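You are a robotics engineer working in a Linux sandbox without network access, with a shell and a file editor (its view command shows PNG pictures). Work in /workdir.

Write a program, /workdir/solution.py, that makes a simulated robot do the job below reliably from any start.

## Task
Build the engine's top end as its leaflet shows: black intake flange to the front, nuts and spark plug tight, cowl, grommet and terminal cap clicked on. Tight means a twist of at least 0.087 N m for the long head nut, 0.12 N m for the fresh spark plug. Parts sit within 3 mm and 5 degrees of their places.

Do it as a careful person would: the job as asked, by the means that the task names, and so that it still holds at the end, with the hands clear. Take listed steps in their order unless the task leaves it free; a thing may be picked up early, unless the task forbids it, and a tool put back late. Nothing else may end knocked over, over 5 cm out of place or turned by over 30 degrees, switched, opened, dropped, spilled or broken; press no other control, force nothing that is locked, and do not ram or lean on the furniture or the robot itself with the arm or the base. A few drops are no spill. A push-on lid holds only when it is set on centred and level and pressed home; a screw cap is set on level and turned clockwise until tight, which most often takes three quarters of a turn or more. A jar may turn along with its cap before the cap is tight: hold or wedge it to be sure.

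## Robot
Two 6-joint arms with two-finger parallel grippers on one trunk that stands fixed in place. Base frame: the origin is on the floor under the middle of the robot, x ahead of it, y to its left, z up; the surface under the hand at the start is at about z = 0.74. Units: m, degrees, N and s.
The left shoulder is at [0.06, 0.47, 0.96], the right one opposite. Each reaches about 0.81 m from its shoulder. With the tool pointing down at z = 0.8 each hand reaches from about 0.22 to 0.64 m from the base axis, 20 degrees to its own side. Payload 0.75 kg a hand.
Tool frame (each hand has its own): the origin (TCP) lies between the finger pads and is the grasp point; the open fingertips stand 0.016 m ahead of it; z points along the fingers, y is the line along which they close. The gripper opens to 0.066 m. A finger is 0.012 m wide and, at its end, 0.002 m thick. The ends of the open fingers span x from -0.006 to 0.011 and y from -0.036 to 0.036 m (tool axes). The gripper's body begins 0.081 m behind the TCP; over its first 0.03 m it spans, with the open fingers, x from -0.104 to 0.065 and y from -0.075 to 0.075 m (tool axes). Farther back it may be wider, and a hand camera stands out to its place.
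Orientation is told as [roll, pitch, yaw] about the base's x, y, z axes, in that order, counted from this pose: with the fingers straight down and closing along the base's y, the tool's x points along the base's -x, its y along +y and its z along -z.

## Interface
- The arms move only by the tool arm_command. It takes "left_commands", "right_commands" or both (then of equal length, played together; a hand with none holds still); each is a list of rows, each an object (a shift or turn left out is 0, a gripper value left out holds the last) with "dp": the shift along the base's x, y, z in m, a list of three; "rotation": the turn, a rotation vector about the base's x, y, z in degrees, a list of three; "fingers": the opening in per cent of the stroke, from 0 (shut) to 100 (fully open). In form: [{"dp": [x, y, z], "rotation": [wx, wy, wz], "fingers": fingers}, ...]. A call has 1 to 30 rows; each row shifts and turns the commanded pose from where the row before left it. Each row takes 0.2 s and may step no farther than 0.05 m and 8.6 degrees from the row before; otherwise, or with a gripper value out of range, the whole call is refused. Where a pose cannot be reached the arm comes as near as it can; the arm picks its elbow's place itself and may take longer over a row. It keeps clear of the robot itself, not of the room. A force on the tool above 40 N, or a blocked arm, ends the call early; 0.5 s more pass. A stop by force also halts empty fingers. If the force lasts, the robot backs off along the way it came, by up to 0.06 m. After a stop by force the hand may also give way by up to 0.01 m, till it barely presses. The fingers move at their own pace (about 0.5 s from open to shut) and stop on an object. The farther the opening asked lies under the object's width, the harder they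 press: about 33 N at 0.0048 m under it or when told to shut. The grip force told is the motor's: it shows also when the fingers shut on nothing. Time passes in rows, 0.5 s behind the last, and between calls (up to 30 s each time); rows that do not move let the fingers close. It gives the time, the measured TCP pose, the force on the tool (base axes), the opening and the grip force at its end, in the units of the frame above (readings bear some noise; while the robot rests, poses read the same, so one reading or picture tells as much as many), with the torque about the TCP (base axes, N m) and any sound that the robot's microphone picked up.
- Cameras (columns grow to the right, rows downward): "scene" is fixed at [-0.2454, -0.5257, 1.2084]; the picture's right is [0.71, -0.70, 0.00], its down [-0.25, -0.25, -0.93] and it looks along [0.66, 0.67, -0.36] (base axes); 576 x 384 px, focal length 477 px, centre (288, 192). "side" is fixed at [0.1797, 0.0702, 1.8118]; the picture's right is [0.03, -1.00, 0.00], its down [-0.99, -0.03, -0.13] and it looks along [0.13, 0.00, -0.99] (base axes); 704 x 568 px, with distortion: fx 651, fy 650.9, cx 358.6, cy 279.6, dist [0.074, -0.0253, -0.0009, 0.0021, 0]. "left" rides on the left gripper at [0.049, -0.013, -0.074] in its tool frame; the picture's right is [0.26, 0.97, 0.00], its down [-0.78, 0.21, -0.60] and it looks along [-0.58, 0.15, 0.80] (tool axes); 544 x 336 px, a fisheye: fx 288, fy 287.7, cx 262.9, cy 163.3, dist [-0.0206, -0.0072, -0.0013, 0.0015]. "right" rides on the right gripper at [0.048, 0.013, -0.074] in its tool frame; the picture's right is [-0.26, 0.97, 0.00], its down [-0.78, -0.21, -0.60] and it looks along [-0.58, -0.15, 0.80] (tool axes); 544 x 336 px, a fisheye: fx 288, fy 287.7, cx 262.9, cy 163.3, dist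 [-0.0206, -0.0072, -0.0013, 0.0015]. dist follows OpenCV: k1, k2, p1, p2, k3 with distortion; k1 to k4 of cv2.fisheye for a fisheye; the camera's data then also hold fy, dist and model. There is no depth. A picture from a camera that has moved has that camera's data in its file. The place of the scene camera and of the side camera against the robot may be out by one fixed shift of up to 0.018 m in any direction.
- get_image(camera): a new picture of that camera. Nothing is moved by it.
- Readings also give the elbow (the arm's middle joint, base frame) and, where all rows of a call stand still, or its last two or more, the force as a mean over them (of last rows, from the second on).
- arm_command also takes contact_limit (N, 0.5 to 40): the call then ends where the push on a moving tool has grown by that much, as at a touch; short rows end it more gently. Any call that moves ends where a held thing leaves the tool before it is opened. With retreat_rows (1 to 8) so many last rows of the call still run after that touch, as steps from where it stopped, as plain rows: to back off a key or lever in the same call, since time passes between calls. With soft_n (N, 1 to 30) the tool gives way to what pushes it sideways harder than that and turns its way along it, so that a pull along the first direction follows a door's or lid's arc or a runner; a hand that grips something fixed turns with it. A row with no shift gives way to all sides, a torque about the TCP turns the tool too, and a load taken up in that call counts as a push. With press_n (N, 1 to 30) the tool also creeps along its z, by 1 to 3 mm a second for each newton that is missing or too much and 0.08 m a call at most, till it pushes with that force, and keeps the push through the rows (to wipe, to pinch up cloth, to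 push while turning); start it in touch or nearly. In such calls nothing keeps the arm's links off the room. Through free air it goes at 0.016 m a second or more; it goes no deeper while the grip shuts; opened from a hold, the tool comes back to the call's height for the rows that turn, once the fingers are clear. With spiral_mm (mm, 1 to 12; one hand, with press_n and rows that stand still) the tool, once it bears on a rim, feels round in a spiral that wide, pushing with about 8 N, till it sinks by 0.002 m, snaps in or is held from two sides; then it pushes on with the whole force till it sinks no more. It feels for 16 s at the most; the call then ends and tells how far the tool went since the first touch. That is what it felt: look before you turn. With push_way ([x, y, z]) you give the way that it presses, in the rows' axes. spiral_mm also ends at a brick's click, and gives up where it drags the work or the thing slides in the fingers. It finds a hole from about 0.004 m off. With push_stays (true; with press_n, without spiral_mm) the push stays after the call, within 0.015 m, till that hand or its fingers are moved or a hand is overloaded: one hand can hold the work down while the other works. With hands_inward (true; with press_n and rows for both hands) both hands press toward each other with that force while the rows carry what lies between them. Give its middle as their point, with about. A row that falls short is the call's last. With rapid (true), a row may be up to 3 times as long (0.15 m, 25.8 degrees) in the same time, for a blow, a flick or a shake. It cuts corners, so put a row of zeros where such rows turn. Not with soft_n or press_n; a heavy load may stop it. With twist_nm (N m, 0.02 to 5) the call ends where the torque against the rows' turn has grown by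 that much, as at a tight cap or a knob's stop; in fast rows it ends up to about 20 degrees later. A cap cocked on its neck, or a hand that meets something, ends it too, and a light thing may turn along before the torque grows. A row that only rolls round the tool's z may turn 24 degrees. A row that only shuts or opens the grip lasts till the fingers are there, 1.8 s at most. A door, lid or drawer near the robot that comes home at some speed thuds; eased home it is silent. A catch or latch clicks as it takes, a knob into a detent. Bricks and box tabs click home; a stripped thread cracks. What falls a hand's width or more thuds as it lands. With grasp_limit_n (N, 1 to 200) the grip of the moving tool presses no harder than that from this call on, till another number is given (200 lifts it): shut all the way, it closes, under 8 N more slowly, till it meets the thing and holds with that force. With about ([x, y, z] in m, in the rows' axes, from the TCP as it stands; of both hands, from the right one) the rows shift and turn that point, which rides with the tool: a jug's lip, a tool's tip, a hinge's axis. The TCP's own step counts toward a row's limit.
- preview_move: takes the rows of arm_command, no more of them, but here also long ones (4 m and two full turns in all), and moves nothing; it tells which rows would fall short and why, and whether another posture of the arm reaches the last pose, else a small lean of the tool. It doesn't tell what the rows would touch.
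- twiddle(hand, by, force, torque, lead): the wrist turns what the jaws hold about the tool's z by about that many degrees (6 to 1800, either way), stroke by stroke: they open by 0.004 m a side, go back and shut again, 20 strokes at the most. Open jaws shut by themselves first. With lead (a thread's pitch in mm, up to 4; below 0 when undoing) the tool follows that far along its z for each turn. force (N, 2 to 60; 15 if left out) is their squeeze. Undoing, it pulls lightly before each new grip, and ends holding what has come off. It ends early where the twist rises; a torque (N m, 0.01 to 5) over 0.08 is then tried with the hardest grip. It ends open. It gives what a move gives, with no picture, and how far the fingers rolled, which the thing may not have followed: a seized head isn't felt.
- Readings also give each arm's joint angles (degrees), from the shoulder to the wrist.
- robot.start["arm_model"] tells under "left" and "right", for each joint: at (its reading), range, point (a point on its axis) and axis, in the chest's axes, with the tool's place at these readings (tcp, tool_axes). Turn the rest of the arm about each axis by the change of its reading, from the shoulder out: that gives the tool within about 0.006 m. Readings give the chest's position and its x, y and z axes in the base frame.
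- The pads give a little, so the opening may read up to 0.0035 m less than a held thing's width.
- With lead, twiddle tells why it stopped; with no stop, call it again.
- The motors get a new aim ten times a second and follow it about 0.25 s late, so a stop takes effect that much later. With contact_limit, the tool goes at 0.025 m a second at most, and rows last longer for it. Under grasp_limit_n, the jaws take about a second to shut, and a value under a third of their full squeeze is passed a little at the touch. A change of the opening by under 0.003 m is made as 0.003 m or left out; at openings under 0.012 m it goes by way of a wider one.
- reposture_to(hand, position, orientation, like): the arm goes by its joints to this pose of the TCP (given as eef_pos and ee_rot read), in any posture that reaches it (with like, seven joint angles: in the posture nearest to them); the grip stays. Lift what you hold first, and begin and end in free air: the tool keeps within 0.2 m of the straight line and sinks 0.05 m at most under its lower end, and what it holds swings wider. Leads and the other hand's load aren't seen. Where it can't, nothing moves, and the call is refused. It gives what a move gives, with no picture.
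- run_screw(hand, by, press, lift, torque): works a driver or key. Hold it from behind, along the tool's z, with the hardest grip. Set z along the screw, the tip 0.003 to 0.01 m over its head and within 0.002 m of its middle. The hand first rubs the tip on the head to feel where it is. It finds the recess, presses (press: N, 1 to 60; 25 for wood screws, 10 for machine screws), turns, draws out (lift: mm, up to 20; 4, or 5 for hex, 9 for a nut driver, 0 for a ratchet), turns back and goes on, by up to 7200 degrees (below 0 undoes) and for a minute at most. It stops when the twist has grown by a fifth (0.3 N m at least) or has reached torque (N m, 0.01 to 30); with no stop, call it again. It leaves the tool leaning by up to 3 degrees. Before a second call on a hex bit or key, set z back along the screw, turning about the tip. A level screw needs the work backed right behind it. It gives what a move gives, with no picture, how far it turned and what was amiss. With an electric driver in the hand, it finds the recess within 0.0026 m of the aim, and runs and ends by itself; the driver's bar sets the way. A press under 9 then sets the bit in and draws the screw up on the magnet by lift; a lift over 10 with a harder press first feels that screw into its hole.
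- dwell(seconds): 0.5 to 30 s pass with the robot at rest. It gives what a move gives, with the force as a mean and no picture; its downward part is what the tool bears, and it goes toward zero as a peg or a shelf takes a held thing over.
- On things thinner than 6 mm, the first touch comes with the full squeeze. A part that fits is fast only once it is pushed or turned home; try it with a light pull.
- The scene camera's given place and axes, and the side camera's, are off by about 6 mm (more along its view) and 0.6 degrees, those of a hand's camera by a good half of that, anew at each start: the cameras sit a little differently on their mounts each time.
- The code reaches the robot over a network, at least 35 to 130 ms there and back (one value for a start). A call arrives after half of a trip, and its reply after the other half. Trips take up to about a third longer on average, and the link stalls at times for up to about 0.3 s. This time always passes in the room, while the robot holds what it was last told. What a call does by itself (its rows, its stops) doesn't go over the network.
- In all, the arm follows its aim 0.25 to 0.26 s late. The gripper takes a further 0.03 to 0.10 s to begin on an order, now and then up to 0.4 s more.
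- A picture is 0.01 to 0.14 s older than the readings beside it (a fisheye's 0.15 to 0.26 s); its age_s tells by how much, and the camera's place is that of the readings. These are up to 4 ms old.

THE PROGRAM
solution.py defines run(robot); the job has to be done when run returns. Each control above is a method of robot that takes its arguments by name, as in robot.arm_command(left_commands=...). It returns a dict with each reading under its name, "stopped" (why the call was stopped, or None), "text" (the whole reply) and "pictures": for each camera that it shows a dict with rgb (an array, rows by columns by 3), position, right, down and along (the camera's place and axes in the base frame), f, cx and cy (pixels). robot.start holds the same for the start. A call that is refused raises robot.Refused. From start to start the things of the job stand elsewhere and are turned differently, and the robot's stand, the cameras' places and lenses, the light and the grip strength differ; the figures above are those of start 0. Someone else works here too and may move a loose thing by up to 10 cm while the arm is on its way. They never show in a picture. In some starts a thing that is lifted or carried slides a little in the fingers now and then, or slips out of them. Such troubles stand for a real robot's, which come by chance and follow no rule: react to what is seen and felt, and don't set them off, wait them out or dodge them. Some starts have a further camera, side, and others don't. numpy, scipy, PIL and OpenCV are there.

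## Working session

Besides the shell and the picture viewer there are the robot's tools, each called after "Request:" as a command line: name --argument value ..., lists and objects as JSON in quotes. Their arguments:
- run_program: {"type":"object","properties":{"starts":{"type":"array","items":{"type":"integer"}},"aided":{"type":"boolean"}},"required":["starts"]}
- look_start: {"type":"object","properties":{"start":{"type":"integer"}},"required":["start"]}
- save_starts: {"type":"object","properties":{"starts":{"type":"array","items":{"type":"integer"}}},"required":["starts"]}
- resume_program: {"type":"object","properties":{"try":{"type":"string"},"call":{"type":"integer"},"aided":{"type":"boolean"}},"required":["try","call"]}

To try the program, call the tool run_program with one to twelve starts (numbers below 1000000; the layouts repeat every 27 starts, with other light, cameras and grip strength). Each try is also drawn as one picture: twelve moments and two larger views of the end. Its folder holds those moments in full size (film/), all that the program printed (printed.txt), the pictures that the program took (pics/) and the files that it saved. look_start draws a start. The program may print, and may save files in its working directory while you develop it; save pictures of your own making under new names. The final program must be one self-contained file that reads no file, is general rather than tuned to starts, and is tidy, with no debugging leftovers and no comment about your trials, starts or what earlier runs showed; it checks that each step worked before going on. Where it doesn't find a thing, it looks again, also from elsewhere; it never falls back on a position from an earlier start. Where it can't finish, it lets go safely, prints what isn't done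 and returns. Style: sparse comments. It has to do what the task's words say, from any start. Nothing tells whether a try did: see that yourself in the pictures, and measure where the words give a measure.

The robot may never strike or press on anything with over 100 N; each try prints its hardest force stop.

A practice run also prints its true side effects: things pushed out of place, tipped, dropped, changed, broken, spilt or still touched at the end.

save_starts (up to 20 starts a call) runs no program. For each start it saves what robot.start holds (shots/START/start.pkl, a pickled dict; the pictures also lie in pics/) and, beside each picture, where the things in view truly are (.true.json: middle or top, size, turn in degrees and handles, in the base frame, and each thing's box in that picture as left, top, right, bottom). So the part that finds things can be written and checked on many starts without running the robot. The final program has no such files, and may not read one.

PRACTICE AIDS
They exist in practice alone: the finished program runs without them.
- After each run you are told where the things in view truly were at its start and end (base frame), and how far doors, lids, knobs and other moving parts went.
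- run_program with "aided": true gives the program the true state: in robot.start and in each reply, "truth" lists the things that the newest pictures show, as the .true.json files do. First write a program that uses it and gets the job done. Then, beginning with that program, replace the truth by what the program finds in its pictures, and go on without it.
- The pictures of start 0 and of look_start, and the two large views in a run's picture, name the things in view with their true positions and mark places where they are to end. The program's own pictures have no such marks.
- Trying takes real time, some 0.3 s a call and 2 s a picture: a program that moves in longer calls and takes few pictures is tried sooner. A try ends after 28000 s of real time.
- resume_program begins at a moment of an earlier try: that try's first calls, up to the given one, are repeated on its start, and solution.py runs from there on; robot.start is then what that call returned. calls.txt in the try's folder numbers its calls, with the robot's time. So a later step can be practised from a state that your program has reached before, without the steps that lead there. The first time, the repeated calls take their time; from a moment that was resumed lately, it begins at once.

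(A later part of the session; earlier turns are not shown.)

```bash
cd /workdir && cat w/src/n_run.py
```

```text
# ---------------------------------------------------------------- the job

CENTRED_ON = {PLUG: HEAD, COWL: HEAD, GROMMET: COWL, CAP: PLUG}


class Job:
    TRIES = 14

    def __init__(self, robot):
        self.rig = Rig(robot)
        self.bench, self.seats = Bench(self.rig), seats()

    def get_ready(self):
        for arm in self.rig.arms:
            arm.move(arm.parked)
        for arm in self.rig.arms:
            for distance, roll in (400, 40), (340, -40), (450, 0):
                if fit_fingers(arm) and find_engine(arm, self.bench.engine, distance) and calibrate(arm, self.bench.engine):
                    break
                sweep(arm, arc(arm.q, arm.parked + [0, 0, 0, 0, 0, roll]))
            else:
                raise Trouble(f'the {arm.side} camera could not find the engine')
            self.bench.park(arm)
        self.bench.survey(Bench.WHOLE)

    def deliver(self, seat):
        planners = [Planner(self.bench, part, seat) for part in self.bench.find(seat.kind)]
        if not planners:
            raise Missing(f'the {seat.kind.name} cannot be found')
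        self.convey(min(planners, key=lambda p: min(p.at_rest(arm).min() for arm in self.rig.arms) - 100 * p.part.staged))

    def convey(self, planner, aside=False):
        """Takes a part one leg of its way: to a place for a new grip, or to its seat. A part that hems it in is put aside first."""
        bench, part, kind, seat, looked = self.bench, planner.part, planner.kind, planner.seat, {}
        cost, arm, way, twin, stage = planner.first_leg(aside)
        while arm not in looked:
            looked[arm] = bench.examine(arm, part)
            cost, arm, way, twin, stage = planner.first_leg(aside)
        if not aside and planner.at_rest(arm).min() > 300 and (other := bench.next_to(part)):
            self.convey(Planner(bench, other, next(s for s in self.seats if s.kind is other.kind and not s.done)), aside=True)
            return
        if cost > 2000:
            raise Trouble(f'no arm can take the {kind.name}')
        bench.park(self.rig.other(arm))
        pick(bench, arm, part, way, twin, looked[arm])
        grip = inverse(part.local)[None], kind.widths[[way]]
        if stage is not None:
            set_down(bench, arm, stage[planner.at_stage(arm, stage, *grip).argmin()])
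            part.staged = True
            return
        poses, cost = planner.at_seat(arm, *grip)
        watcher = lower(bench, arm, seat, poses[cost.argmin()])
        release(arm)
        seat.part, part.mounted = part, True
        arm.fingers(WIDE)
        self.check(seat, [arm.look()] + ([watcher.look()] if watcher else []))

    def close_looks(self, seat):
        """A picture of the seat from each arm."""
        views, relief = [], self.bench.relief()
        for arm in self.rig.arms:
            self.bench.park(self.rig.other(arm))
            arm.fingers(WIDE)
            views.append(self.bench.vantage(arm, seat.pose[:3, 3] + [0, 0, 5], 130 + seat.kind.radius, 35, 0, relief))
        return [view for view in views if view]

    def check(self, seat, views=(), enough=0.36):
        """Gives the height of the seat's part over it. Where it is not on its seat, it counts as loose again or as lost."""
        part, kind, stack = seat.part, seat.kind, self.bench.stack()
        support = find_on_seat(seat, views, stack) if views else 0
        if support < 0.5 or not seat.is_met():
            log('doubt %.2f' % support, (part.pose - seat.pose)[:3, 3].round(1), round(lean(part.pose)))
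            views = list(views) + self.close_looks(seat)
            support = find_on_seat(seat, views, stack)
        shot(views, stack, part)
        miss = (part.pose - seat.pose)[:3, 3]
        log('check', kind.name, '%.2f' % support, miss.round(1), 'lean %.1f yaw %.0f' % (lean(part.pose), heading(part.pose[:, 0])), error_of(part))
        seen = support > enough
        if not (seen and seat.is_met()):
            seat.part, part.mounted = None, False
            if not seen:
                self.bench.forget(part, dropped=True)
            raise Trouble(f'the {kind.name} is not on its seat')
        aside = miss[:2] * (kind not in (WASHER, NUT))
        part.local = shift(*aside, miss[2] * (miss[2] > 2.2 and kind.height > 3)) @ seat.pose @ turn('z', heading(part.pose[:, 0]))
        return miss[2]

    def secure(self, seat):
        """Tightens the seat's part or clicks it on, where it needs that. True once it holds."""
        if seat.lead:
            tight = tighten(self.bench, seat)
            return self.check(seat) < 2.2 and tight
        if seat.kind in PRESS_GAP:
            for limit in 27, 34:
                press_home(self.bench, seat, limit)
                if self.rig.clicks > seat.clicks:
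                    break
            self.check(seat)
            if self.rig.clicks == seat.clicks:
                seat.part.mounted, seat.part = False, None
                return False
        return True

    def free_hands(self, seat):
        """After trouble: sets down what is still held, or writes it off as lost."""
        for arm in self.rig.arms:
            part = arm.held
            if part and not arm.slipped:
                if norm(part.pose[:2, 3]) < 50:
                    lift(arm, max(seat.clear + 14 - part.foot, 5))
                planner, grip = Planner(self.bench, part, seat), (inverse(part.local)[None], np.array([arm.gap]))
                poses = np.concatenate(list(planner.stages()) or [part.pose[None]])
                cost = planner.at_stage(arm, poses, *grip)[:, 0] + 0.02 * norm(poses[:, :2, 3] - part.pose[:2, 3])
                cost += sum(500 * (norm(poses[:, :2, 3] - spot) < 70 + part.kind.radius) for spot in self.rig.bumps)
                set_down(self.bench, arm, poses[cost.argmin()], look=False)
            elif part:
                part.local, part.parent, arm.held, arm.slipped = part.pose, None, None, False
                arm.fingers(arm.held_gap + 8)
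                lift(arm, 30)
                if part.kind is seat.kind and norm(part.pose[:2, 3]) < (4 if part.kind in GASKETS else 60):
                    part.local = shift(z=seat.drop) @ seat.pose @ turn('z', heading(part.pose[:, 0]))
                    seat.part, part.mounted = part, True
                    self.check(seat, enough=0.47)
                else:
                    self.bench.forget(part, dropped=True)
            elif depth := self.bench.relief().reach_depth(arm, arm.q, 2):
                arm.fingers(arm.gap + 4)
                lift(arm, min(depth, 60) + 10)

    def mount(self, seat):
        below = [s.part for s in self.seats if s.done and s.kind is CENTRED_ON.get(seat.kind)]
        if below:
            seat.pose[:2, 3] = below[0].pose[:2, 3]
        for _ in range(self.TRIES):
            try:
                self.free_hands(seat)
                self.bench.look_into_bumps()
                if seat.part is None:
                    seat.clicks = self.rig.clicks
                    self.deliver(seat)
                if seat.part and self.secure(seat):
                    seat.done, self.bench.tried = True, []
                    return
            except Missing:
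                raise
            except MISHAPS as trouble:
                log('TROUBLE', trouble, '' if isinstance(trouble, Trouble) else 'BUG ' + traceback.format_exc())
                print(f'Trying again: {trouble}.')
        raise Trouble(f'the {seat.kind.name} could not be fitted')

    def stand_clear(self):
        seat = next((seat for seat in self.seats if not seat.done), self.seats[-1])
        for step in [lambda: self.free_hands(seat)] * 2 + [lambda arm=arm: self.bench.park(arm) for arm in self.rig.arms]:
            try:
                step()
            except MISHAPS as trouble:
                print(f'While standing clear: {trouble}.')


def run(robot):
    job = Job(robot)
    try:
        job.get_ready()
        for seat in job.seats:
            job.mount(seat)
    except MISHAPS as trouble:
        print(f'Stopped: {trouble}.')
    job.stand_clear()
    left = [seat.kind.name for seat in job.seats if not seat.done]
    print('Not done: ' + ', '.join(left) + '.' if left else 'The top end is built.')
```

```bash
cd /workdir && cat w/src/j_bench.py w/src/k_plan.py
```

```text
# ---------------------------------------------------------------- the table

class Bench:
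    """What is known of the table, and the looks that keep it known."""
    WHOLE = [(x, y) for ys in ((80, 210, 340), (-40, -150, -260)) for i, x in enumerate((-160, -30, 100)) for y in ys[::(-1) ** i]]

    def __init__(self, rig):
        self.rig, self.engine, self.things = rig, Frame(np.eye(4), CRANKCASE), []
        self.unknown, self.unseen = np.ones((2,) + GROUND.shape[:2], bool)
        self.last_seen, self.dropped, self.hunts, self.mirages, self.tried = {}, {}, {}, [], []
        x = np.arange(Relief.SIZE[0]) + Relief.CORNER[0]
        self.floor = np.tile(np.clip(2.3 * (x[:, None] - 140), 70, 280), Relief.SIZE[1]).astype(np.float32)

    def bodies(self, without=()):
        return [self.engine] + [p for p in self.things if p.parent is None and p not in without]

    def stack(self):
        return [self.engine] + [p for p in self.things if p.mounted]

    def loose(self, *kinds):
        return [p for p in self.things if p.kind in kinds and not p.mounted]

    def next_to(self, part):
        """The nearest loose part that stands close to this one and has not been moved yet."""
        gaps = {p: norm((p.middle - part.middle)[:2]) - p.kind.radius - part.kind.radius
                for p in self.loose(*set(KINDS) - set(HOLDERS)) if p is not part and not p.staged}
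        return min(gaps, key=gaps.get) if min(gaps.values(), default=99) < 15 else None

    def relief(self, without=()):
        return Relief(self.bodies(without), self.floor)

    def surface(self, kind):
        """The relief of all that a part of this kind may lie on."""
        return Relief(self.bodies(self.loose(kind, BLOCK if kind is PLUG else kind)), np.full(Relief.SIZE, -0.01, np.float32))

    def forget(self, part, dropped=False):
        self.last_seen[part.kind] = part.middle[:2]
        if dropped:
            self.dropped[part.kind] = part.middle[:2]
        self.things.remove(part)

    def park(self, arm):
        if not arm.is_parked:
            travel(arm, arm.parked, self.relief())

    def vantage(self, arm, target, distance, elevation, azimuth, relief):
        """Takes the best picture of the target that the arm can, the azimuth counted from its own side."""
        azimuth += heading(target - arm.base[:3, 3])
        poses, grid = camera_poses(arm, target, distance + np.array([0, 20, 45, 80, 130]), np.arange(20, 91, 5),
                                   azimuth + np.arange(-45, 46, 15), [0])
        Q = arm.calibration.joints(poses)
        cost = norm((grid - [distance, elevation, azimuth, 0]) / [2, 1, 1.5, 1]) + 999 * (joint_margin(Q) < 4)
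        best = np.argsort(cost)[:min(150, (cost < 999).sum())]
        if len(best):
            best = best[(relief.reach_depth(arm, Q[best], 8) == 0) & (apart(arm, Q[best], self.rig.other(arm)) > 20)]
        for i in best[:40]:
            eye = carry(poses[i], arm.mount[:3, 3])
            if norm(target[:2]) < 50 or not any(hidden(body, target[None], eye).any() for body in self.stack()):
                travel(arm, Q[i], relief)
                return arm.look()
        return None

    def learn(self, view):
        """Improves an arm's calibration by a view that shows enough of the engine."""
        stack, hand = self.stack(), view.hand.local
        if sum(len(view.outline(body, stack)) for body in stack) > 120:
            support, information = fit_view(view, stack, reach=8)
            if support > 0.6:
                view.arm.calibration.learn(view.q, view.hand.local, information)
                view.arm.trust(view)
                return True
        view.hand.local = hand
        return False

    def survey(self, spots, distance=280, anywhere=False, lost=None):
        """Looks down on these spots and takes in what stands round them."""
        views, relief = [], self.relief()
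        for arm in self.rig.arms:
            mine = [spot for spot in spots if (spot[1] > 20) == (arm.side == 'left')]
            if mine:
                self.park(self.rig.other(arm))
                arm.fingers(WIDE)
            for i, spot in enumerate(mine):
                height = relief.depth(np.r_[spot, 0.0][None], 0) if anywhere and norm(spot) < 30 else 0.0
                view = self.vantage(arm, np.r_[spot, height], distance, 85, 30 * (-1) ** i, relief)
                if view:
                    self.learn(view)
                    views.append(view)
        for view in views:
            view.hand.local = view.arm.calibration.hand(view.q)
        self.take_in(views, np.min([norm(GROUND - spot) for spot in spots], 0) < 0.5 * distance, anywhere, lost)

    def look_into_bumps(self):
        """Takes stock anew wherever a hand has met something, since things may have been moved."""
        while self.rig.bumps:
            spot = self.rig.bumps.pop()
            if norm(spot) > 60:
                self.things = [p for p in self.things if p.mounted or p.kind in HOLDERS or norm(p.middle[:2] - spot) > 140]
                self.survey(spot + rectangle(120, 120), 260)

    def take_in(self, views, area, anywhere=False, lost=None):
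        seen, taken = footprints(views)
        self.unknown = np.where(seen & (area | self.unseen), taken, self.unknown) & ~covered([self.engine], 6)
        self.unseen &= ~seen
        ground = taken & area & on_table(self.unknown)
        for kind in KINDS:
            missing = kind.count - sum(p.kind is kind for p in self.things)
            if missing:
                found = self.pick_out(kind, missing, views, ground, area, anywhere and kind is lost, kind is lost)
                log('found', kind.name, [(round(s, 2), np.round(p.middle), round(lean(p.pose))) for s, p in found])
                for _, thing in found:
                    if kind in HOLDERS:
                        thing.local = shift(*thing.pose[:2, 3]) @ turn('z', heading(thing.pose[:, 0]))
                    self.things.append(thing)
        self.unknown = without_shadows(self.unknown, covered(self.bodies(), 8))
        self.floor = clutter_heights(self.unknown, self.rig.left.base[0, 3] + 116)

    def attitudes(self, kind, odd):
        """The ways that a part may rest. Only a plug is ever found askew without having been dropped."""
        return kind.rests + kind.falls * (kind in self.dropped or odd and kind is PLUG)

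    def pick_out(self, kind, count, views, ground, area, anywhere, lost):
        """Parts of a kind on the ground or on their holder, or else anywhere: on top of other things or leaning on them."""
        below, surface = self.loose(*SHARES_GROUND.get(kind, ())), self.surface(kind)
        tools = bulky(self.unknown & on_table(self.unknown) & ~covered(self.bodies(), 16)) & (kind is NUT)
        free = (ground & ~tools | covered(below) & area) & ~covered(self.bodies(below), 4)
        poses = placements(kind, self.attitudes(kind, lost), free)
        if anywhere:
            free = (ground & covered(self.bodies(), int(2 * kind.radius)) | covered(self.bodies(), 8) | tools) & area
            rests = [rest for rest in self.attitudes(kind, lost) if carry(rest, kind.shape.corners)[:, 2].min() < 1]
            poses = list(placements(kind, rests[::len(rests) // 100 + 1], free))
            poses = [*draped(kind, poses, surface), *perched(kind, poses * (kind.radius < 15), surface)]

        def allowed(part):
            rivals = sum(p.kind is kind and norm(p.middle - part.middle) < 7 for p in self.mirages + 2 * self.things)
            return ((kind.radius > 15 or free[cell(part.middle)]) and rests_on(part, surface) and rivals < 2
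                    and has_its_colour(part, views_of(part, views, self.bodies(), 3)))
        return [f for f in detect(kind, poses, views, self.bodies(), allowed, count) if f[0] > 0.82 * kind.sure or not lost]

    def leftovers(self, kind, count):
        """Close looks at the unknown patches of the table that come nearest to a part's size."""
        _, _, stats, middles = cv2.connectedComponentsWithStats(opened(self.unknown & on_table(self.unknown), 2).astype(np.uint8))
        misfit = np.abs(np.log(stats[:, cv2.CC_STAT_AREA] / covered([Part(kind, kind.rests[-1])], 4).sum()))
        for i in np.argsort(misfit)[:min(count, (misfit < 2).sum())]:
            yield Relief.CORNER + CELL * middles[i, ::-1] + circle(12, count=3), 170, False

    def searches(self, kind):
        """Ever more thorough sets of spots to look at, each with the distance to look from, and whether to look on top of things."""
        for holder in self.loose(*SHARES_GROUND.get(kind, ())[:1]):
            yield carry(holder.pose, [(0, y * holder.kind.radius, 0) for y in np.linspace(-0.8, 0.8, 4)])[:, :2], 170, False
        yield from self.leftovers(kind, 2)
        yield np.add(self.WHOLE, (10, -25)), 280, False
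        if kind in self.last_seen:
            yield self.dropped.setdefault(kind, self.last_seen[kind]) + circle(65, count=6), 230, True
            yield circle(24, count=4), 150, True
        yield from self.leftovers(kind, 8)
        yield np.add(self.WHOLE, 45), 240, False
        yield np.multiply(self.WHOLE, 1.45), 280, False
        yield np.add(self.WHOLE, -20), 250, True

    def find(self, kind):
        """The loose parts of a kind, searched for where none is known. After a false find, the search goes on."""
        if kind in self.last_seen and not self.loose(kind):
            self.survey(self.last_seen[kind] + rectangle(120, 120), 260, False, kind)
        for search in () if self.loose(kind) else self.hunts.setdefault(kind, self.searches(kind)):
            self.survey(*search, kind)
            if self.loose(kind):
                break
        return self.loose(kind)

    def examine(self, arm, part):
        """Takes close looks at a resting part and finds its pose anew."""
        kind, relief = part.kind, self.relief()
        self.park(self.rig.other(arm))
        arm.fingers(WIDE)
        views = [self.vantage(arm, part.middle, 135 + kind.radius, *way, relief) for way in ((55, 40), (80, -20))]
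        views = [view for view in views if view]
        poses, surface = [shift(*part.middle[:2]) @ rest for rest in self.attitudes(kind, bool(lean(part.pose) > 20))], self.surface(kind)
        if kind in self.dropped:
            poses += draped(kind, [T for T in poses if surface.depth(carry(T, kind.shape.corners), 0) > 2], surface)
        threaded = part.foot > DECK
        found = detect(kind, [part.pose] + poses, views, self.bodies([part]),
                       lambda p: threaded and norm(p.middle - part.middle) < 2.5 or rests_on(p, surface))
        log('examine', kind.name, arm.side, [(round(s, 2), p.middle - part.middle, round(lean(p.pose))) for s, p in found], error_of(found and found[0][1] or part))
        if not found or kind is NUT and found[0][0] < 0.56:  # the nut driver's fluted handle comes near a nut
            shot(views, [part], part)
            self.forget(part)
            self.mirages.append(part)
            raise Trouble(f'the {kind.name} is no longer where it was')
        part.local = found[0][1].local
        self.hunts.pop(kind, None)
        if kind in MARKS:
            self.find_mark(arm, part, views, relief)
        fit(part, views, neighbours(self.bodies(), part.middle), spread(3, [2, 2, 1]))
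        part.settle()
        shot(views, [part], part)
        for rack in self.loose(RACK) if kind is WASHER else ():
            part.local = part.local @ turn('z', heading(carry(inverse(part.pose), part.pose[:3, 3] + rack.pose[:3, 0])))
        return views

    def find_mark(self, arm, part, views, relief):
        place, reverse = MARKS[part.kind][:2]
        evidence = mark_evidence(part, views, self.bodies())
        for side in 0, 180, 35, 215, -35, 145:
            azimuth = wrapped(heading((part.pose @ place)[:, 2]) + side - heading(part.middle - arm.base[:3, 3]))
            if abs(evidence) < 0.25 and abs(azimuth) < 115:
                view = self.vantage(arm, part.middle, 140 + part.kind.radius, 40, azimuth, relief)
                evidence += mark_evidence(part, [view] if view else [], self.bodies())
        log('mark', evidence)
        if evidence < 0:
            part.local = part.local @ reverse


# ---------------------------------------------------------------- choosing grips

def effort(arm, tools, widths, rise, near, far):
    """The cost of having the tool at each of these poses, and of lifting it from there.

    The fingers must not reach into the relief near and should keep some way from the relief far.
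    """
    Q = arm.calibration.joints(tools)
    margin = np.minimum(joint_margin(Q), joint_margin(arm.calibration.joints(shift(z=rise) @ tools)))
    cost = np.maximum(12 - margin, 0) ** 1.5 * 0.6 + np.maximum(np.abs(Q[..., 3]) - 45, 0) * 0.1 + np.abs(Q[..., 5]) * 0.02
    cost = np.where((margin > 0) & (tools[..., 2, 2] < -0.2), cost, np.inf)
    for width in np.unique(widths):
        at = np.isfinite(cost) & (widths == width)
        if at.any():
            points = carry(tools[at], finger_skin(round(width) + 7, 4))
            shut = carry(tools[at], finger_skin(round(width) + 3, 4))
            struck = np.maximum(near.depth(points, 0), far.depth(shut, 0)) + near.depth(carry(tools[at], PALM), 4)
            cost[at] += (struck * (15 + 3 * struck) + 2 * far.depth(points, 2) + 0.6 * far.depth(points, 6)
                         + 12 * np.sqrt(near.arm_depth(arm, Q[at])) + 2 * np.sqrt(near.arm_depth(arm, Q[at], 10)))
    return cost


def over_a_stroke(cost):
    """For costs at turns of 15 degrees: the worst on the way from each to 60 degrees clockwise of it."""
    return np.max([np.roll(cost, k, 0) for k in range(5)], 0)


class Planner:
    """Finds the cheapest way to bring a part to its seat, at once or by setting it down for new grips."""
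    REGRIP = 35

    def __init__(self, bench, part, seat):
        self.bench, self.part, self.seat, self.kind = bench, part, seat, part.kind
        self.clear = bench.relief([part])

    def at_seat(self, arm, tools, widths):
        """The poses that the seat allows, and the cost of each with each of these grips."""
        seat, bench = self.seat, self.bench
        pose = shift(z=seat.drop) @ seat.pose
        poses = pose @ (EVERY_15 if seat.lead else self.kind.turns)
        near = Relief(bench.bodies([self.part]) + [Part(self.kind, pose)] * (self.kind.radius > 15), bench.floor)
        far = self.clear if self.kind.radius < 15 else bench.relief([self.part] + bench.stack())
        cost = 1.5 * effort(arm, poses[:, None] @ tools, widths, seat.clear + 16 - pose[2, 3], near, far)
        return poses, over_a_stroke(cost) if seat.lead else cost

    def at_rest(self, arm):
        kind = self.kind
        near = self.bench.relief() if kind.radius > 15 else self.clear
        askew = (kind.period == 60) * (wrapped(heading(kind.twins[:, None, :, 0]), 60) * kind.radius / 42) ** 2
        tools = (self.part.pose @ kind.twins)[:, None] @ kind.tools
        stale = sum(25 * (norm(tools[..., :3, 3] - T[:3, 3]) < 5) * ((tools[..., :3, :3] * T[:3, :3]).sum((-1, -2)) > 2.96) for T in self.bench.tried)
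        flat = kind.height < 3 and self.part.foot < 9 and abs(self.part.pose[2, 2]) > 0.99
        return effort(arm, tools, kind.widths, 40, near, self.clear) + kind.costs + askew + stale + 150 * flat * ~kind.pinched + self.crowding(tools)

    def crowding(self, tools):
        """The cost of the fingers' coming near a rib as they shut on a washer. The relief is too coarse for that."""
        cost = 0
        for holder in self.bench.loose(RACK, RAILS) if self.kind is WASHER else ():
            points = carry(inverse(holder.pose) @ tools, np.r_[finger_ridges(12.6), finger_ridges(19.5)])
            for rib in holder.shape.solids[1:]:
                if norm(points.reshape(-1, 3).mean(0) - rib.middle) < 40:
                    cost = cost + 8 * np.maximum(2.2 - (points @ rib.normals.T - rib.levels).max(-1).min(-1), 0) ** 3
        return cost

    def stages(self):
        """Places to set the part down, each as the poses that come to the same."""
        kind, bench = self.kind, self.bench
        if kind.height < 3:
            ribs = {RACK: RACK_RIBS, RAILS: RAIL_RIBS} if kind is WASHER else {RAILS: (-45, 45)}
            others = [p for p in bench.things if p is not self.part and p.kind not in (RACK, RAILS)]
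            for pose in (holder.pose @ shift(0, y, RIB) for holder in bench.loose(*ribs) for y in ribs[holder.kind]):
                if all(norm(p.middle - pose[:3, 3]) > p.kind.radius + kind.radius + 6 for p in others):
                    yield shift(*pose[:3, 3]) @ turn('z', heading(pose[:, 0])) @ kind.turns
            if kind is COPPER_GASKET:
                return
        room = cv2.distanceTransform((self.clear.heights < 1).astype(np.uint8), cv2.DIST_L2, 3)
        for x, y in np.ndindex(5, 10):
            points = square_grid(24, 8).reshape(-1, 2).astype(int) + (55 * x - 150, 60 * y - 260)
            gaps = room[tuple((points - Relief.CORNER).T)]
            if gaps.max() > max(kind.radius + 14, 38):
                spot = shift(*points[np.minimum(gaps, kind.radius + 50).argmax()])
                yaws = range(0, 360, 45) if kind is BARREL else (0, 30) if kind.period == 60 else (0, 45, 90, 135) if kind is BASE_GASKET else (0,)
                yield from (spot @ turn('z', yaw) @ kind.turns for yaw in yaws)
                yield from (spot @ turn('z', yaw) @ T @ kind.turns for T in self.askew() for yaw in range(0, 360, 60 if kind.lies else 45))

    def askew(self):
        """Other ways to set down a part that is not upright. One that is upside down is let go on its edge, and topples on."""
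        kind, pose = self.kind, self.part.pose
        if lean(pose) < 45 or not (kind.lies or kind.falls):
            return []
        if kind.lies:
            return [kind.lying(0)]
        return [max(kind.falls, key=lambda T: T[2, :3] @ pose[2, :3])] + [kind.slanted(0, 72, spin) for spin in (0, 90) if lean(pose) > 135]

    def at_stage(self, arm, poses, tools, widths):
        tools = poses[:, None] @ tools
        return effort(arm, tools, widths, 30, self.clear, self.clear) + self.crowding(tools) + 100 * np.abs(tools[..., 2, 1])

    def first_leg(self, aside):
        """The cost of the whole way, and for its first leg the arm, the grip, the part's twin and the stage, if any.

        A part that is to be put aside has to go to a stage.
        """
        arms, kind = self.bench.rig.arms, self.kind
        start = np.array([self.at_rest(arm) for arm in arms])
        end = np.array([self.at_seat(arm, kind.tools, kind.widths)[1].min(0) for arm in arms]) + 60 * kind.pinched
        options = [(start.min(1) + end + (np.inf if aside else 0), None)]
        if options[0][0].min() > self.REGRIP + 15:
            stages = []
            for poses in self.stages():
                down = up = np.array([self.at_stage(arm, poses, kind.tools, kind.widths).min(0) for arm in arms])
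                if kind.height < 3:
                    down = np.minimum(up, [self.at_stage(arm, shift(z=10) @ poses, kind.tools, kind.widths).min(0) + 25 for arm in arms])
                stages.append((down + self.REGRIP, up + kind.costs, poses))
            for _ in range(2):
                end = np.min([end] + [down + (up + end).min() + self.REGRIP for down, up, _ in stages], 0)
            options += [(start.min(1) + down + (up + end).min(), poses) for down, up, poses in stages]
        cost, stage = min(options, key=lambda option: option[0].min())
        side, way = np.unravel_index(cost.argmin(), cost.shape)
        log('plan', kind.name, arms[side].side, 'cost %.0f direct %.0f' % (cost.min(), options[0][0].min()), 'pick %.0f' % start[side, :, way].min(), 'way', way, 'w', kind.widths[way], 'end %.0f' % end.min(), 'tilt %.0f' % lean(kind.tools[way] @ DOWN), '' if stage is None else 'stage %s lean %.0f' % (stage[0, :3, 3].round(), lean(stage[0])))
        return cost.min(), arms[side], way, kind.twins[start[side, :, way].argmin()], stage
```

```bash
cd /workdir && cat w/full.py w/lab.py w/b61.py w/b59.py w/devhook.py
```

```text
RESUME = os.path.exists('/workdir/w/resume.txt') and open('/workdir/w/resume.txt').read().split()
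_print = print
def print(*a, **k):
    if not str(a[0]).startswith("Trying"): _print(*a, **k)
class Late(BaseException): pass
_deliver, _secure = Job.deliver, Job.secure
def deliver(self, seat):
    if time.time() - DEV['t0'] > LIMIT: raise Late()
    log('=== deliver', self.seats.index(seat), seat.kind.name, 't=%.0f' % self.rig.reply['time_s'], 'real %.0f' % (time.time() - DEV['t0']))
    save(self.bench, 'c%d' % DEV['calls'], self.seats); return _deliver(self, seat)
def secure(self, seat):
    if seat.lead or seat.kind in PRESS_GAP: save(self.bench, 'c%d' % DEV['calls'], self.seats)
    return _secure(self, seat)
Job.deliver, Job.secure = deliver, secure
SKIP, SPECIAL, LIMIT, TRIES = (), None, 9000, 6
def run(robot):
    try:
        if RESUME and robot.start['time_s'] > 1:
            job = Job.__new__(Job); job.bench = load(robot, int(RESUME[0]), RESUME[1]); job.rig, job.seats = job.bench.rig, job.bench.seats
        else:
            job = Job(robot); job.get_ready()
        Job.TRIES = TRIES
        try:
            if SPECIAL: SPECIAL(job)
            for i, seat in enumerate(job.seats if not SPECIAL else ()):
                try:
                    if not seat.done and i not in SKIP: job.mount(seat)
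                except Trouble as trouble:
                    log('STOPPED', trouble)
                    if seat.kind not in (WASHER, NUT, GROMMET, BASE_GASKET, COPPER_GASKET, COWL): break
        except Late: log('LATE')
        job.stand_clear()
        print('done', sum(s.done for s in job.seats), 't=%.0f' % job.rig.reply['time_s'], 'real %.0f' % (time.time() - DEV['t0']), 'cpu %.0f' % time.process_time())
    except Exception:
        log(traceback.format_exc()); print(traceback.format_exc()[-700:])


def secure(self, seat): return True
Job.secure = secure
DROP = {}
_sweep = sweep
def sweep(arm, path):
    plan = arm.held and DROP.get(arm.held.kind)
    if plan:
        P = (arm.calibration.hand(np.array(path)) @ arm.held.local)[:, :3, 3]; r = plan[0]
        near = np.flatnonzero(norm(P[:, :2]) < r) if r > 1 else [int(r * len(path))]
        if len(near):
            plan.pop(0); k = near[0]; log('DROP', arm.held.kind.name, P[k].round()); arm.bias, arm.drift = np.zeros(6), np.eye(4)
            arm.follow(list(path[:k + 1]) + [arm.gap + 12] + list(path[k + 1:k + 2])); arm.slipped = True
            raise Trouble('the part was dropped on purpose')
    _sweep(arm, path)
def upset(job, seat, slant, spins, near=None):
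    bench, kind = job.bench, seat.kind; part = bench.find(kind)[0]; pl = Planner(bench, part, seat); best = []
    log('=== upset', kind.name, slant, spins)
    spots = {tuple(s[0, :2, 3].round()) for s in Planner(bench, Part(COWL, part.pose), seat).stages()}
    for arm in job.rig.arms:
        start = pl.at_rest(arm)
        for spot in spots:
            poses = shift(*spot) @ np.array([kind.slanted(yaw, slant, spin) for yaw in range(START % 30, 360, 30) for spin in spins])
            c = pl.at_stage(arm, poses, kind.tools, kind.widths) + start.min(0) + 40 * np.random.RandomState(START).rand(len(poses), 1) + (0 if near is None else norm(np.subtract(spot, near)))
            i, way = np.unravel_index(c.argmin(), c.shape); best.append((c.min(), arm, way, poses[i]))
    c, arm, way, goal = min(best, key=lambda b: b[0]); log('upset cost', c, goal[:3, 3].round())
    views = bench.examine(arm, part); twin = kind.twins[pl.at_rest(arm)[:, way].argmin()]
    if kind is BARREL and not getattr(part, 'again', 0): part.again = 1; return upset(job, seat, slant, spins)
    pick(bench, arm, part, way, twin, views); set_down(bench, arm, goal, look=False)
    return arm, part
def attempt(job, i, *upsetting):
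    seat = job.seats[i]
    try:
        if upsetting: job.bench.forget(upset(job, seat, *upsetting)[1], True)
    except Trouble as trouble: log('TROUBLE upset', trouble)
    try: job.mount(seat); return True
    except Trouble as trouble:
        log('STOPPED', trouble)
        try: job.free_hands(seat)
        except Trouble: pass
_searches = Bench.searches
def searches(self, kind):
    for s in _searches(self, kind):
        save(self, 's%d' % DEV['calls']); log('search', len(s[0]), s[1:], np.mean(s[0], 0).round()); yield s
        if s[1] == 240: break
Bench.searches = searches

LIMIT = 2300; TRIES = 9
_loose = Bench.loose
Bench.loose = lambda self, *kinds: [p for p in _loose(self, *kinds) if not getattr(p, 'veiled', 0)]
def copper_lab(job, k):
    bench, seat = job.bench, job.seats[2]; kind = seat.kind
    arm, part = upset(job, seat, 0, (0,), (-60, 130)); arm = job.rig.left
    V = [(0, 1.8, 2, 0), (0, 1.8, 1, 4), (12, 1.8, 2, 6), (0, 2.4, 3, 6), (0, -1.2, 2.5, 0), (12, 1.8, 1.3, 0), (0, -1.2, 4, -2), (0, 1.8, 2, 10)]
    for j in range(30):
        if time.time() - DEV['t0'] > LIMIT: break
        tilt, squeeze, limit, press = V[(j + 3 * k) % 8]; width = 54
        try:
            part = bench.find(kind)[0]; views = bench.examine(arm, part); relief = bench.relief(); pl = Planner(bench, part, seat)
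            tools = np.array([turn('z', a) @ tool_pose((-3.7 * (tilt == 0), 0, 0.4), 0, tilt) @ shift(*-TIP - [4.7, 0, 0]) for a in range(0, 360, 90)])
            grasp = tools[effort(arm, part.pose @ tools, np.full(4, width), 40, pl.clear, pl.clear).argmin()]
            travel(arm, arm.reach(shift(z=30) @ part.pose @ grasp), relief)
            view = arm.look(); fit(part, views + [view], [], spread(2, 1.5)); part.settle(); arm.trust(view); T = part.pose @ grasp
            arm.fingers(width + 5.5); arm.steer(shift(z=11) @ T); touch_down(arm, T)
            if press > 0: arm.shove(TIP, [0, 0, -press])
            f = arm.reading('force'); d = offset(arm.hand, T); G = lambda: [arm.gap, float(arm.reading('grip_force'))]
            arm.fingers(width - squeeze, 200); g = G()
            if press < 0: arm.shove(TIP, [0, 0, -press])
            arm.fingers(0, limit); g += G(); arm.rig.call('dwell', seconds=1.0); g += G()
            try: lift(arm, 12)
            except Trouble: pass
            arm.rig.call('dwell', seconds=2.0); shot([arm.look()], [], part)
            log('PINCH', tilt, squeeze, limit, press, 'F', f[2].round(), d[[0, 1, 2, 5]].round(1), np.round(g + G(), 1), 'z', [t[0][2] for t in true_of('copper')])
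            if arm.gap > 50: lift(arm, -11)
            arm.fingers(width + 9, 200); lift(arm, 30)
        except Trouble as trouble: log('TROUBLE', trouble)
def hem(job, kind, i, gap):
    bench, seat = job.bench, job.seats[i]; part = bench.find(seat.kind)[0]; pl = Planner(bench, part, seat); best = []; K = seat.kind
    for target in _loose(bench, kind):
        relief = bench.relief([part]); poses = []
        for a in range(0, 360, 30):
            for r in np.arange(10, 70, 1.):
                T = shift(*target.middle[:2]) @ turn('z', a) @ shift(r)
                if relief.depth(carry(T, K.shape.edges[:, :3]) * [1, 1, 0] + [0, 0, .5], gap) == 0 and r > 0.7 * K.radius:
                    if r < 0.8 * K.radius + 14: poses.append(T)
                    break
        for arm in job.rig.arms if poses else ():
            P = (np.array(poses)[:, None] @ K.turns[::len(K.turns) // 8 + 1]).reshape(-1, 4, 4)
            c = pl.at_stage(arm, P, K.tools, K.widths) + pl.at_rest(arm).min(0) - 30 * (lean(target.pose) > 45)
            j, way = np.unravel_index(c.argmin(), c.shape); best.append((c.min(), arm, way, P[j], target))
    c, arm, way, goal, target = min(best, key=lambda b: b[0]); log('=== hem', K.name, c, goal[:3, 3].round(), target.middle.round())
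    views = bench.examine(arm, part); twin = K.twins[pl.at_rest(arm)[:, way].argmin()]
    pick(bench, arm, part, way, twin, views); set_down(bench, arm, goal); bench.examine(arm, part)
    return target
def SPECIAL(job):
    k = [567, 568, 571, 573, 579, 580, 584, 588, 569, 576, 587, 591].index(START); bench = job.bench
    if k < 4: return copper_lab(job, k)
    for i, seat in enumerate(job.seats[1:12], 1):
        d = 1.5 if i < 3 else 2.5; seat.z -= d; seat.pose[2, 3] -= d; seat.drop += d * (i > 3)
    attempt(job, 1); attempt(job, 3)
    for j in range(4):
        seat = job.seats[(4 if k < 7 else 8) + j]; rest = _loose(bench, seat.kind); target = None
        if k >= 9 and j % 2 == 0:
            for p in rest: p.veiled = False
            try: target = hem(job, NUT, (13, 14)[j // 2], 3)
            except Exception: log('TROUBLE hem', traceback.format_exc()[-300:])
        for p in rest: p.veiled = p is not (target or min(rest, key=lambda p: -p.foot if k < 7 else min(lean(p.pose), 180 - lean(p.pose))))
        if not target: DROP[seat.kind] = [(30, 55, 42, 70, 35)[(j + 2 * k) % 5]]
        attempt(job, job.seats.index(seat))

LIMIT = 7600; TRIES = 8


# ================================================================ DEV
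import pickle, time, sys, os, traceback
np.set_printoptions(precision=2, suppress=True, linewidth=200)
DEV = dict(calls=0, n=0, views=[], t0=time.time())
_call, _look = Rig.call, Arm.look
LOG = open('log.txt', 'w')
def log(*a): print('[%d|%d]' % (DEV['calls'], DEV['n']), *a, flush=True, file=LOG)
def call(self, name, **k):
    r = _call(self, name, **k); DEV['calls'] += 1
    if name != 'get_image' and (r.get('stopped') or 'short' in r.get('text', '')):
        log('STOP', name, r.get('stopped'), [l[:300] for l in r['text'].split('\n') if 'short' in l or 'note' in l.lower()])
    if name == 'get_image': DEV['pic'] = list(r['pictures'].values())[0]; DEV['truth'] = r.get('truth')
    return r
def look(self):
    v = _look(self); v.n = DEV['n']
    p = {k: x for k, x in DEV['pic'].items() if k != 'rgb'}
    cv2.imwrite('v%04d.png' % v.n, v.rgb[:, :, ::-1])
    extra = DEV['snap']() if 'snap' in DEV else {}
    pickle.dump(dict(pic=p, side=self.side, q=v.q, hand=v.hand.local, mount=self.mount, gap=v.gap, truth=DEV['truth'], call=DEV['calls'],
                     other=self.rig.other(self).hand, other_gap=self.rig.other(self).gap, **extra), open('v%04d.pkl' % v.n, 'wb'))
    DEV['n'] += 1
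    return v
Rig.call, Arm.look = call, look

LAY={0:(0,0),1:(0,0),3:(0,0),21:(0,0),5:(0,-50),6:(0,-50),23:(0,-50),15:(0,50),26:(0,50),11:(0,100),8:(50,0),10:(50,0),12:(50,0),13:(50,0),19:(50,0),25:(50,0),4:(50,-50),16:(50,-50),18:(50,-50),22:(50,-50),9:(50,-100),24:(50,100),20:(100,0),2:(100,-50),7:(100,-100),14:(100,50),17:(150,0)}
START = int(os.getcwd().split('start')[-1].split('_')[0])
ORIGIN = np.array([440 + LAY[START % 27][0], 30 + LAY[START % 27][1], 740.])
def shots():
    sys.path.insert(0, '/workdir/w'); c = os.getcwd(); os.chdir('/workdir'); import tr; T = tr.truth(START % 27); os.chdir(c)
    return [(t['name'], np.array(t['centre']) * 1e3 - ORIGIN, t['yaw'], t.get('tilt', 0), np.array(t['size']) * 1e3) for t in T]

NAMED = dict(base=BASE_GASKET, barrel=BARREL, copper=COPPER_GASKET, head=HEAD, washer=WASHER, nut=NUT, plug=PLUG, cowl=COWL, grommet=GROMMET, cap=CAP)
def kind_of(n): return NAMED.get(n.split()[0] if 'gasket' in n else n.split()[-1])
def error_of(part):
    c = [(np.array(t['centre']) * 1e3 - ORIGIN, t) for t in DEV.get('truth') or [] if kind_of(t['name']) is part.kind]
    if not c: return 'unseen'
    p, t = min(c, key=lambda c: norm(c[0] - part.middle)); mid = carry(part.pose, [-3 * (part.kind is BARREL), 0, part.kind.height / 2])
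    return 'TRUE%s err%s yaw %.0f tilt %s' % (p.round(), (mid - p).round(1), wrapped(heading(part.pose[:, 0]) - t['yaw'] - 90, part.kind.period or 1), t.get('tilt', 0))
def save(bench, tag, seats=()):
    S = dict(calls=DEV['calls'], n=DEV['n'], arms=[dict(shoulder=a.calibration.shoulder, values=a.calibration.values, sights=a.calibration.sights, mount=a.mount, command=a.command, bias=a.bias, drift=a.drift, held_gap=a.held_gap) for a in bench.rig.arms],
             parts=[(p.kind.name, p.local, p.mounted, p.parent and p.parent.side) for p in bench.things], unknown=bench.unknown, seats=[(s.done, s.part and bench.things.index(s.part)) for s in seats], staged=[p.staged for p in bench.things], last_seen={k.name: v for k, v in bench.last_seen.items()})
    pickle.dump(S, open('%s.state' % tag, 'wb'))
def load(robot, run, tag):
    S = pickle.load(open('/workdir/runs/%03d_start%d/%s.state' % (run, START, tag), 'rb')); rig = Rig.__new__(Rig)
    rig.robot, rig.reply, rig.still, rig.clicks = robot, dict(robot.start), False, 0; rig.bumps = []; rig.arms = []
    for side, c in zip(('left', 'right'), S['arms']):
        s = 1 if side == 'left' else -1
        a = Arm.__new__(Arm); a.rig, a.side, a.shoulder = rig, side, shift(60, s * 470, 960); a.parked = joints_for(inverse(a.shoulder) @ tool_pose((330, s * 370, 1040), -s * 20, 3))
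        a.calibration = Calibration(c['shoulder']); a.calibration.values = c['values']; a.calibration.sights = c['sights']
        a.slipped = False; a.mount, a.command, a.bias, a.drift, a.held, a.held_gap = c['mount'], c['command'], np.zeros(6), c['drift'], None, c.get('held_gap', 0); rig.arms.append(a)
    rig.left, rig.right = rig.arms; DEV['calls'] = S['calls']; b = Bench(rig)
    for n, T, m, h in S['parts']:
        p = Part([k for k in KINDS if k.name == n][0], T); p.mounted = m; b.things.append(p)
        if h: p.parent = getattr(rig, h); p.parent.held = p
    if 'unknown' in S: b.unknown = S['unknown']; b.unseen[:] = False; b.floor = clutter_heights(b.unknown, rig.left.base[0, 3] + 116); DEV['n'] = S['n']
    b.seats = seats()
    for p, f in zip(b.things, S.get('staged', ())): p.staged = f
    b.last_seen = {k: S['last_seen'][k.name] for k in KINDS if k.name in S.get('last_seen', {})}
    for s, (done, i) in zip(b.seats, S.get('seats', ())): s.done, s.part = done, None if i is None else b.things[i]
    return b
def shot(views, bodies, part, tag='o'):
    ims = []
    for v in views:
        c = v.project(part.middle); R = int((part.kind.radius * 1.25 + part.kind.height * .3 + 16) * 288 / norm(part.middle - v.eye)); s = 200 / R
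        A = np.array([[-s, 0, 200 + s * c[0]], [0, -s, 200 + s * c[1]]]); a = cv2.warpAffine(np.ascontiguousarray(v.rgb[:, :, ::-1]), A, (400, 400), flags=cv2.INTER_CUBIC); a = ((a / 255.) ** .75 * 255).astype(np.uint8)
        for b in bodies:
            e = v.outline(b, bodies)
            if len(e):
                P, uv, n, _ = v.across(b.pose, e); d, t = v.find_edges(uv, n, 1.5)
                for p, k in zip(uv, (t > .15) & (abs(d) < .8)): cv2.circle(a, tuple(int(x) for x in (A @ np.r_[p, 1]) * 16), 14, ((0, 255, 0) if b is part else (255, 200, 0)) if k else (255, 0, 255), -1, cv2.LINE_AA, 4)
        cv2.putText(a, str(v.n), (4, 16), 0, .55, (0, 255, 255), 2); cv2.imwrite('%s%04d.jpg' % (tag, v.n), a)
def true_of(name):
    return [(np.round(np.array(t['centre']) * 1e3 - ORIGIN), t['yaw'], t.get('tilt')) for t in DEV['truth'] or [] if name in t['name']]
_call2 = Rig.call
def call2(self, name, **k):
    r = _call2(self, name, **k)
    if r.get('sound') or 'sound' in r.get('text', '').lower() or 'heard' in r.get('text', '').lower(): log('SOUND', {k: v for k, v in r.items() if 'sound' in k}, [l for l in r['text'].split('\n') if 'sound' in l.lower() or 'heard' in l.lower()])
    return r
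Rig.call = call2
TRACE = []
_call3 = Rig.call
def call3(self, name, **k):
    r = _call3(self, name, **k)
    if name != 'get_image' and hasattr(self, 'arms'):
        side = 'left' if 'left_commands' in k or k.get('hand') == 'left' else 'right'; a = getattr(self, side); rows = k.get(side + '_commands', [])
        e = dict(call=DEV['calls'], name=name, side=side, before=a.command.copy(), q=a.q, rows=rows, t=r['time_s'], force=a.reading('force'), torque=a.reading('torque'), gap=a.gap, stopped=r.get('stopped'), opts={x: y for x, y in k.items() if 'commands' not in x}, hand=a.hand, joints=r[side + '_joint angles'])
        with open('trace.pkl', 'ab') as f: pickle.dump(e, f)
    return r
Rig.call = call3
```

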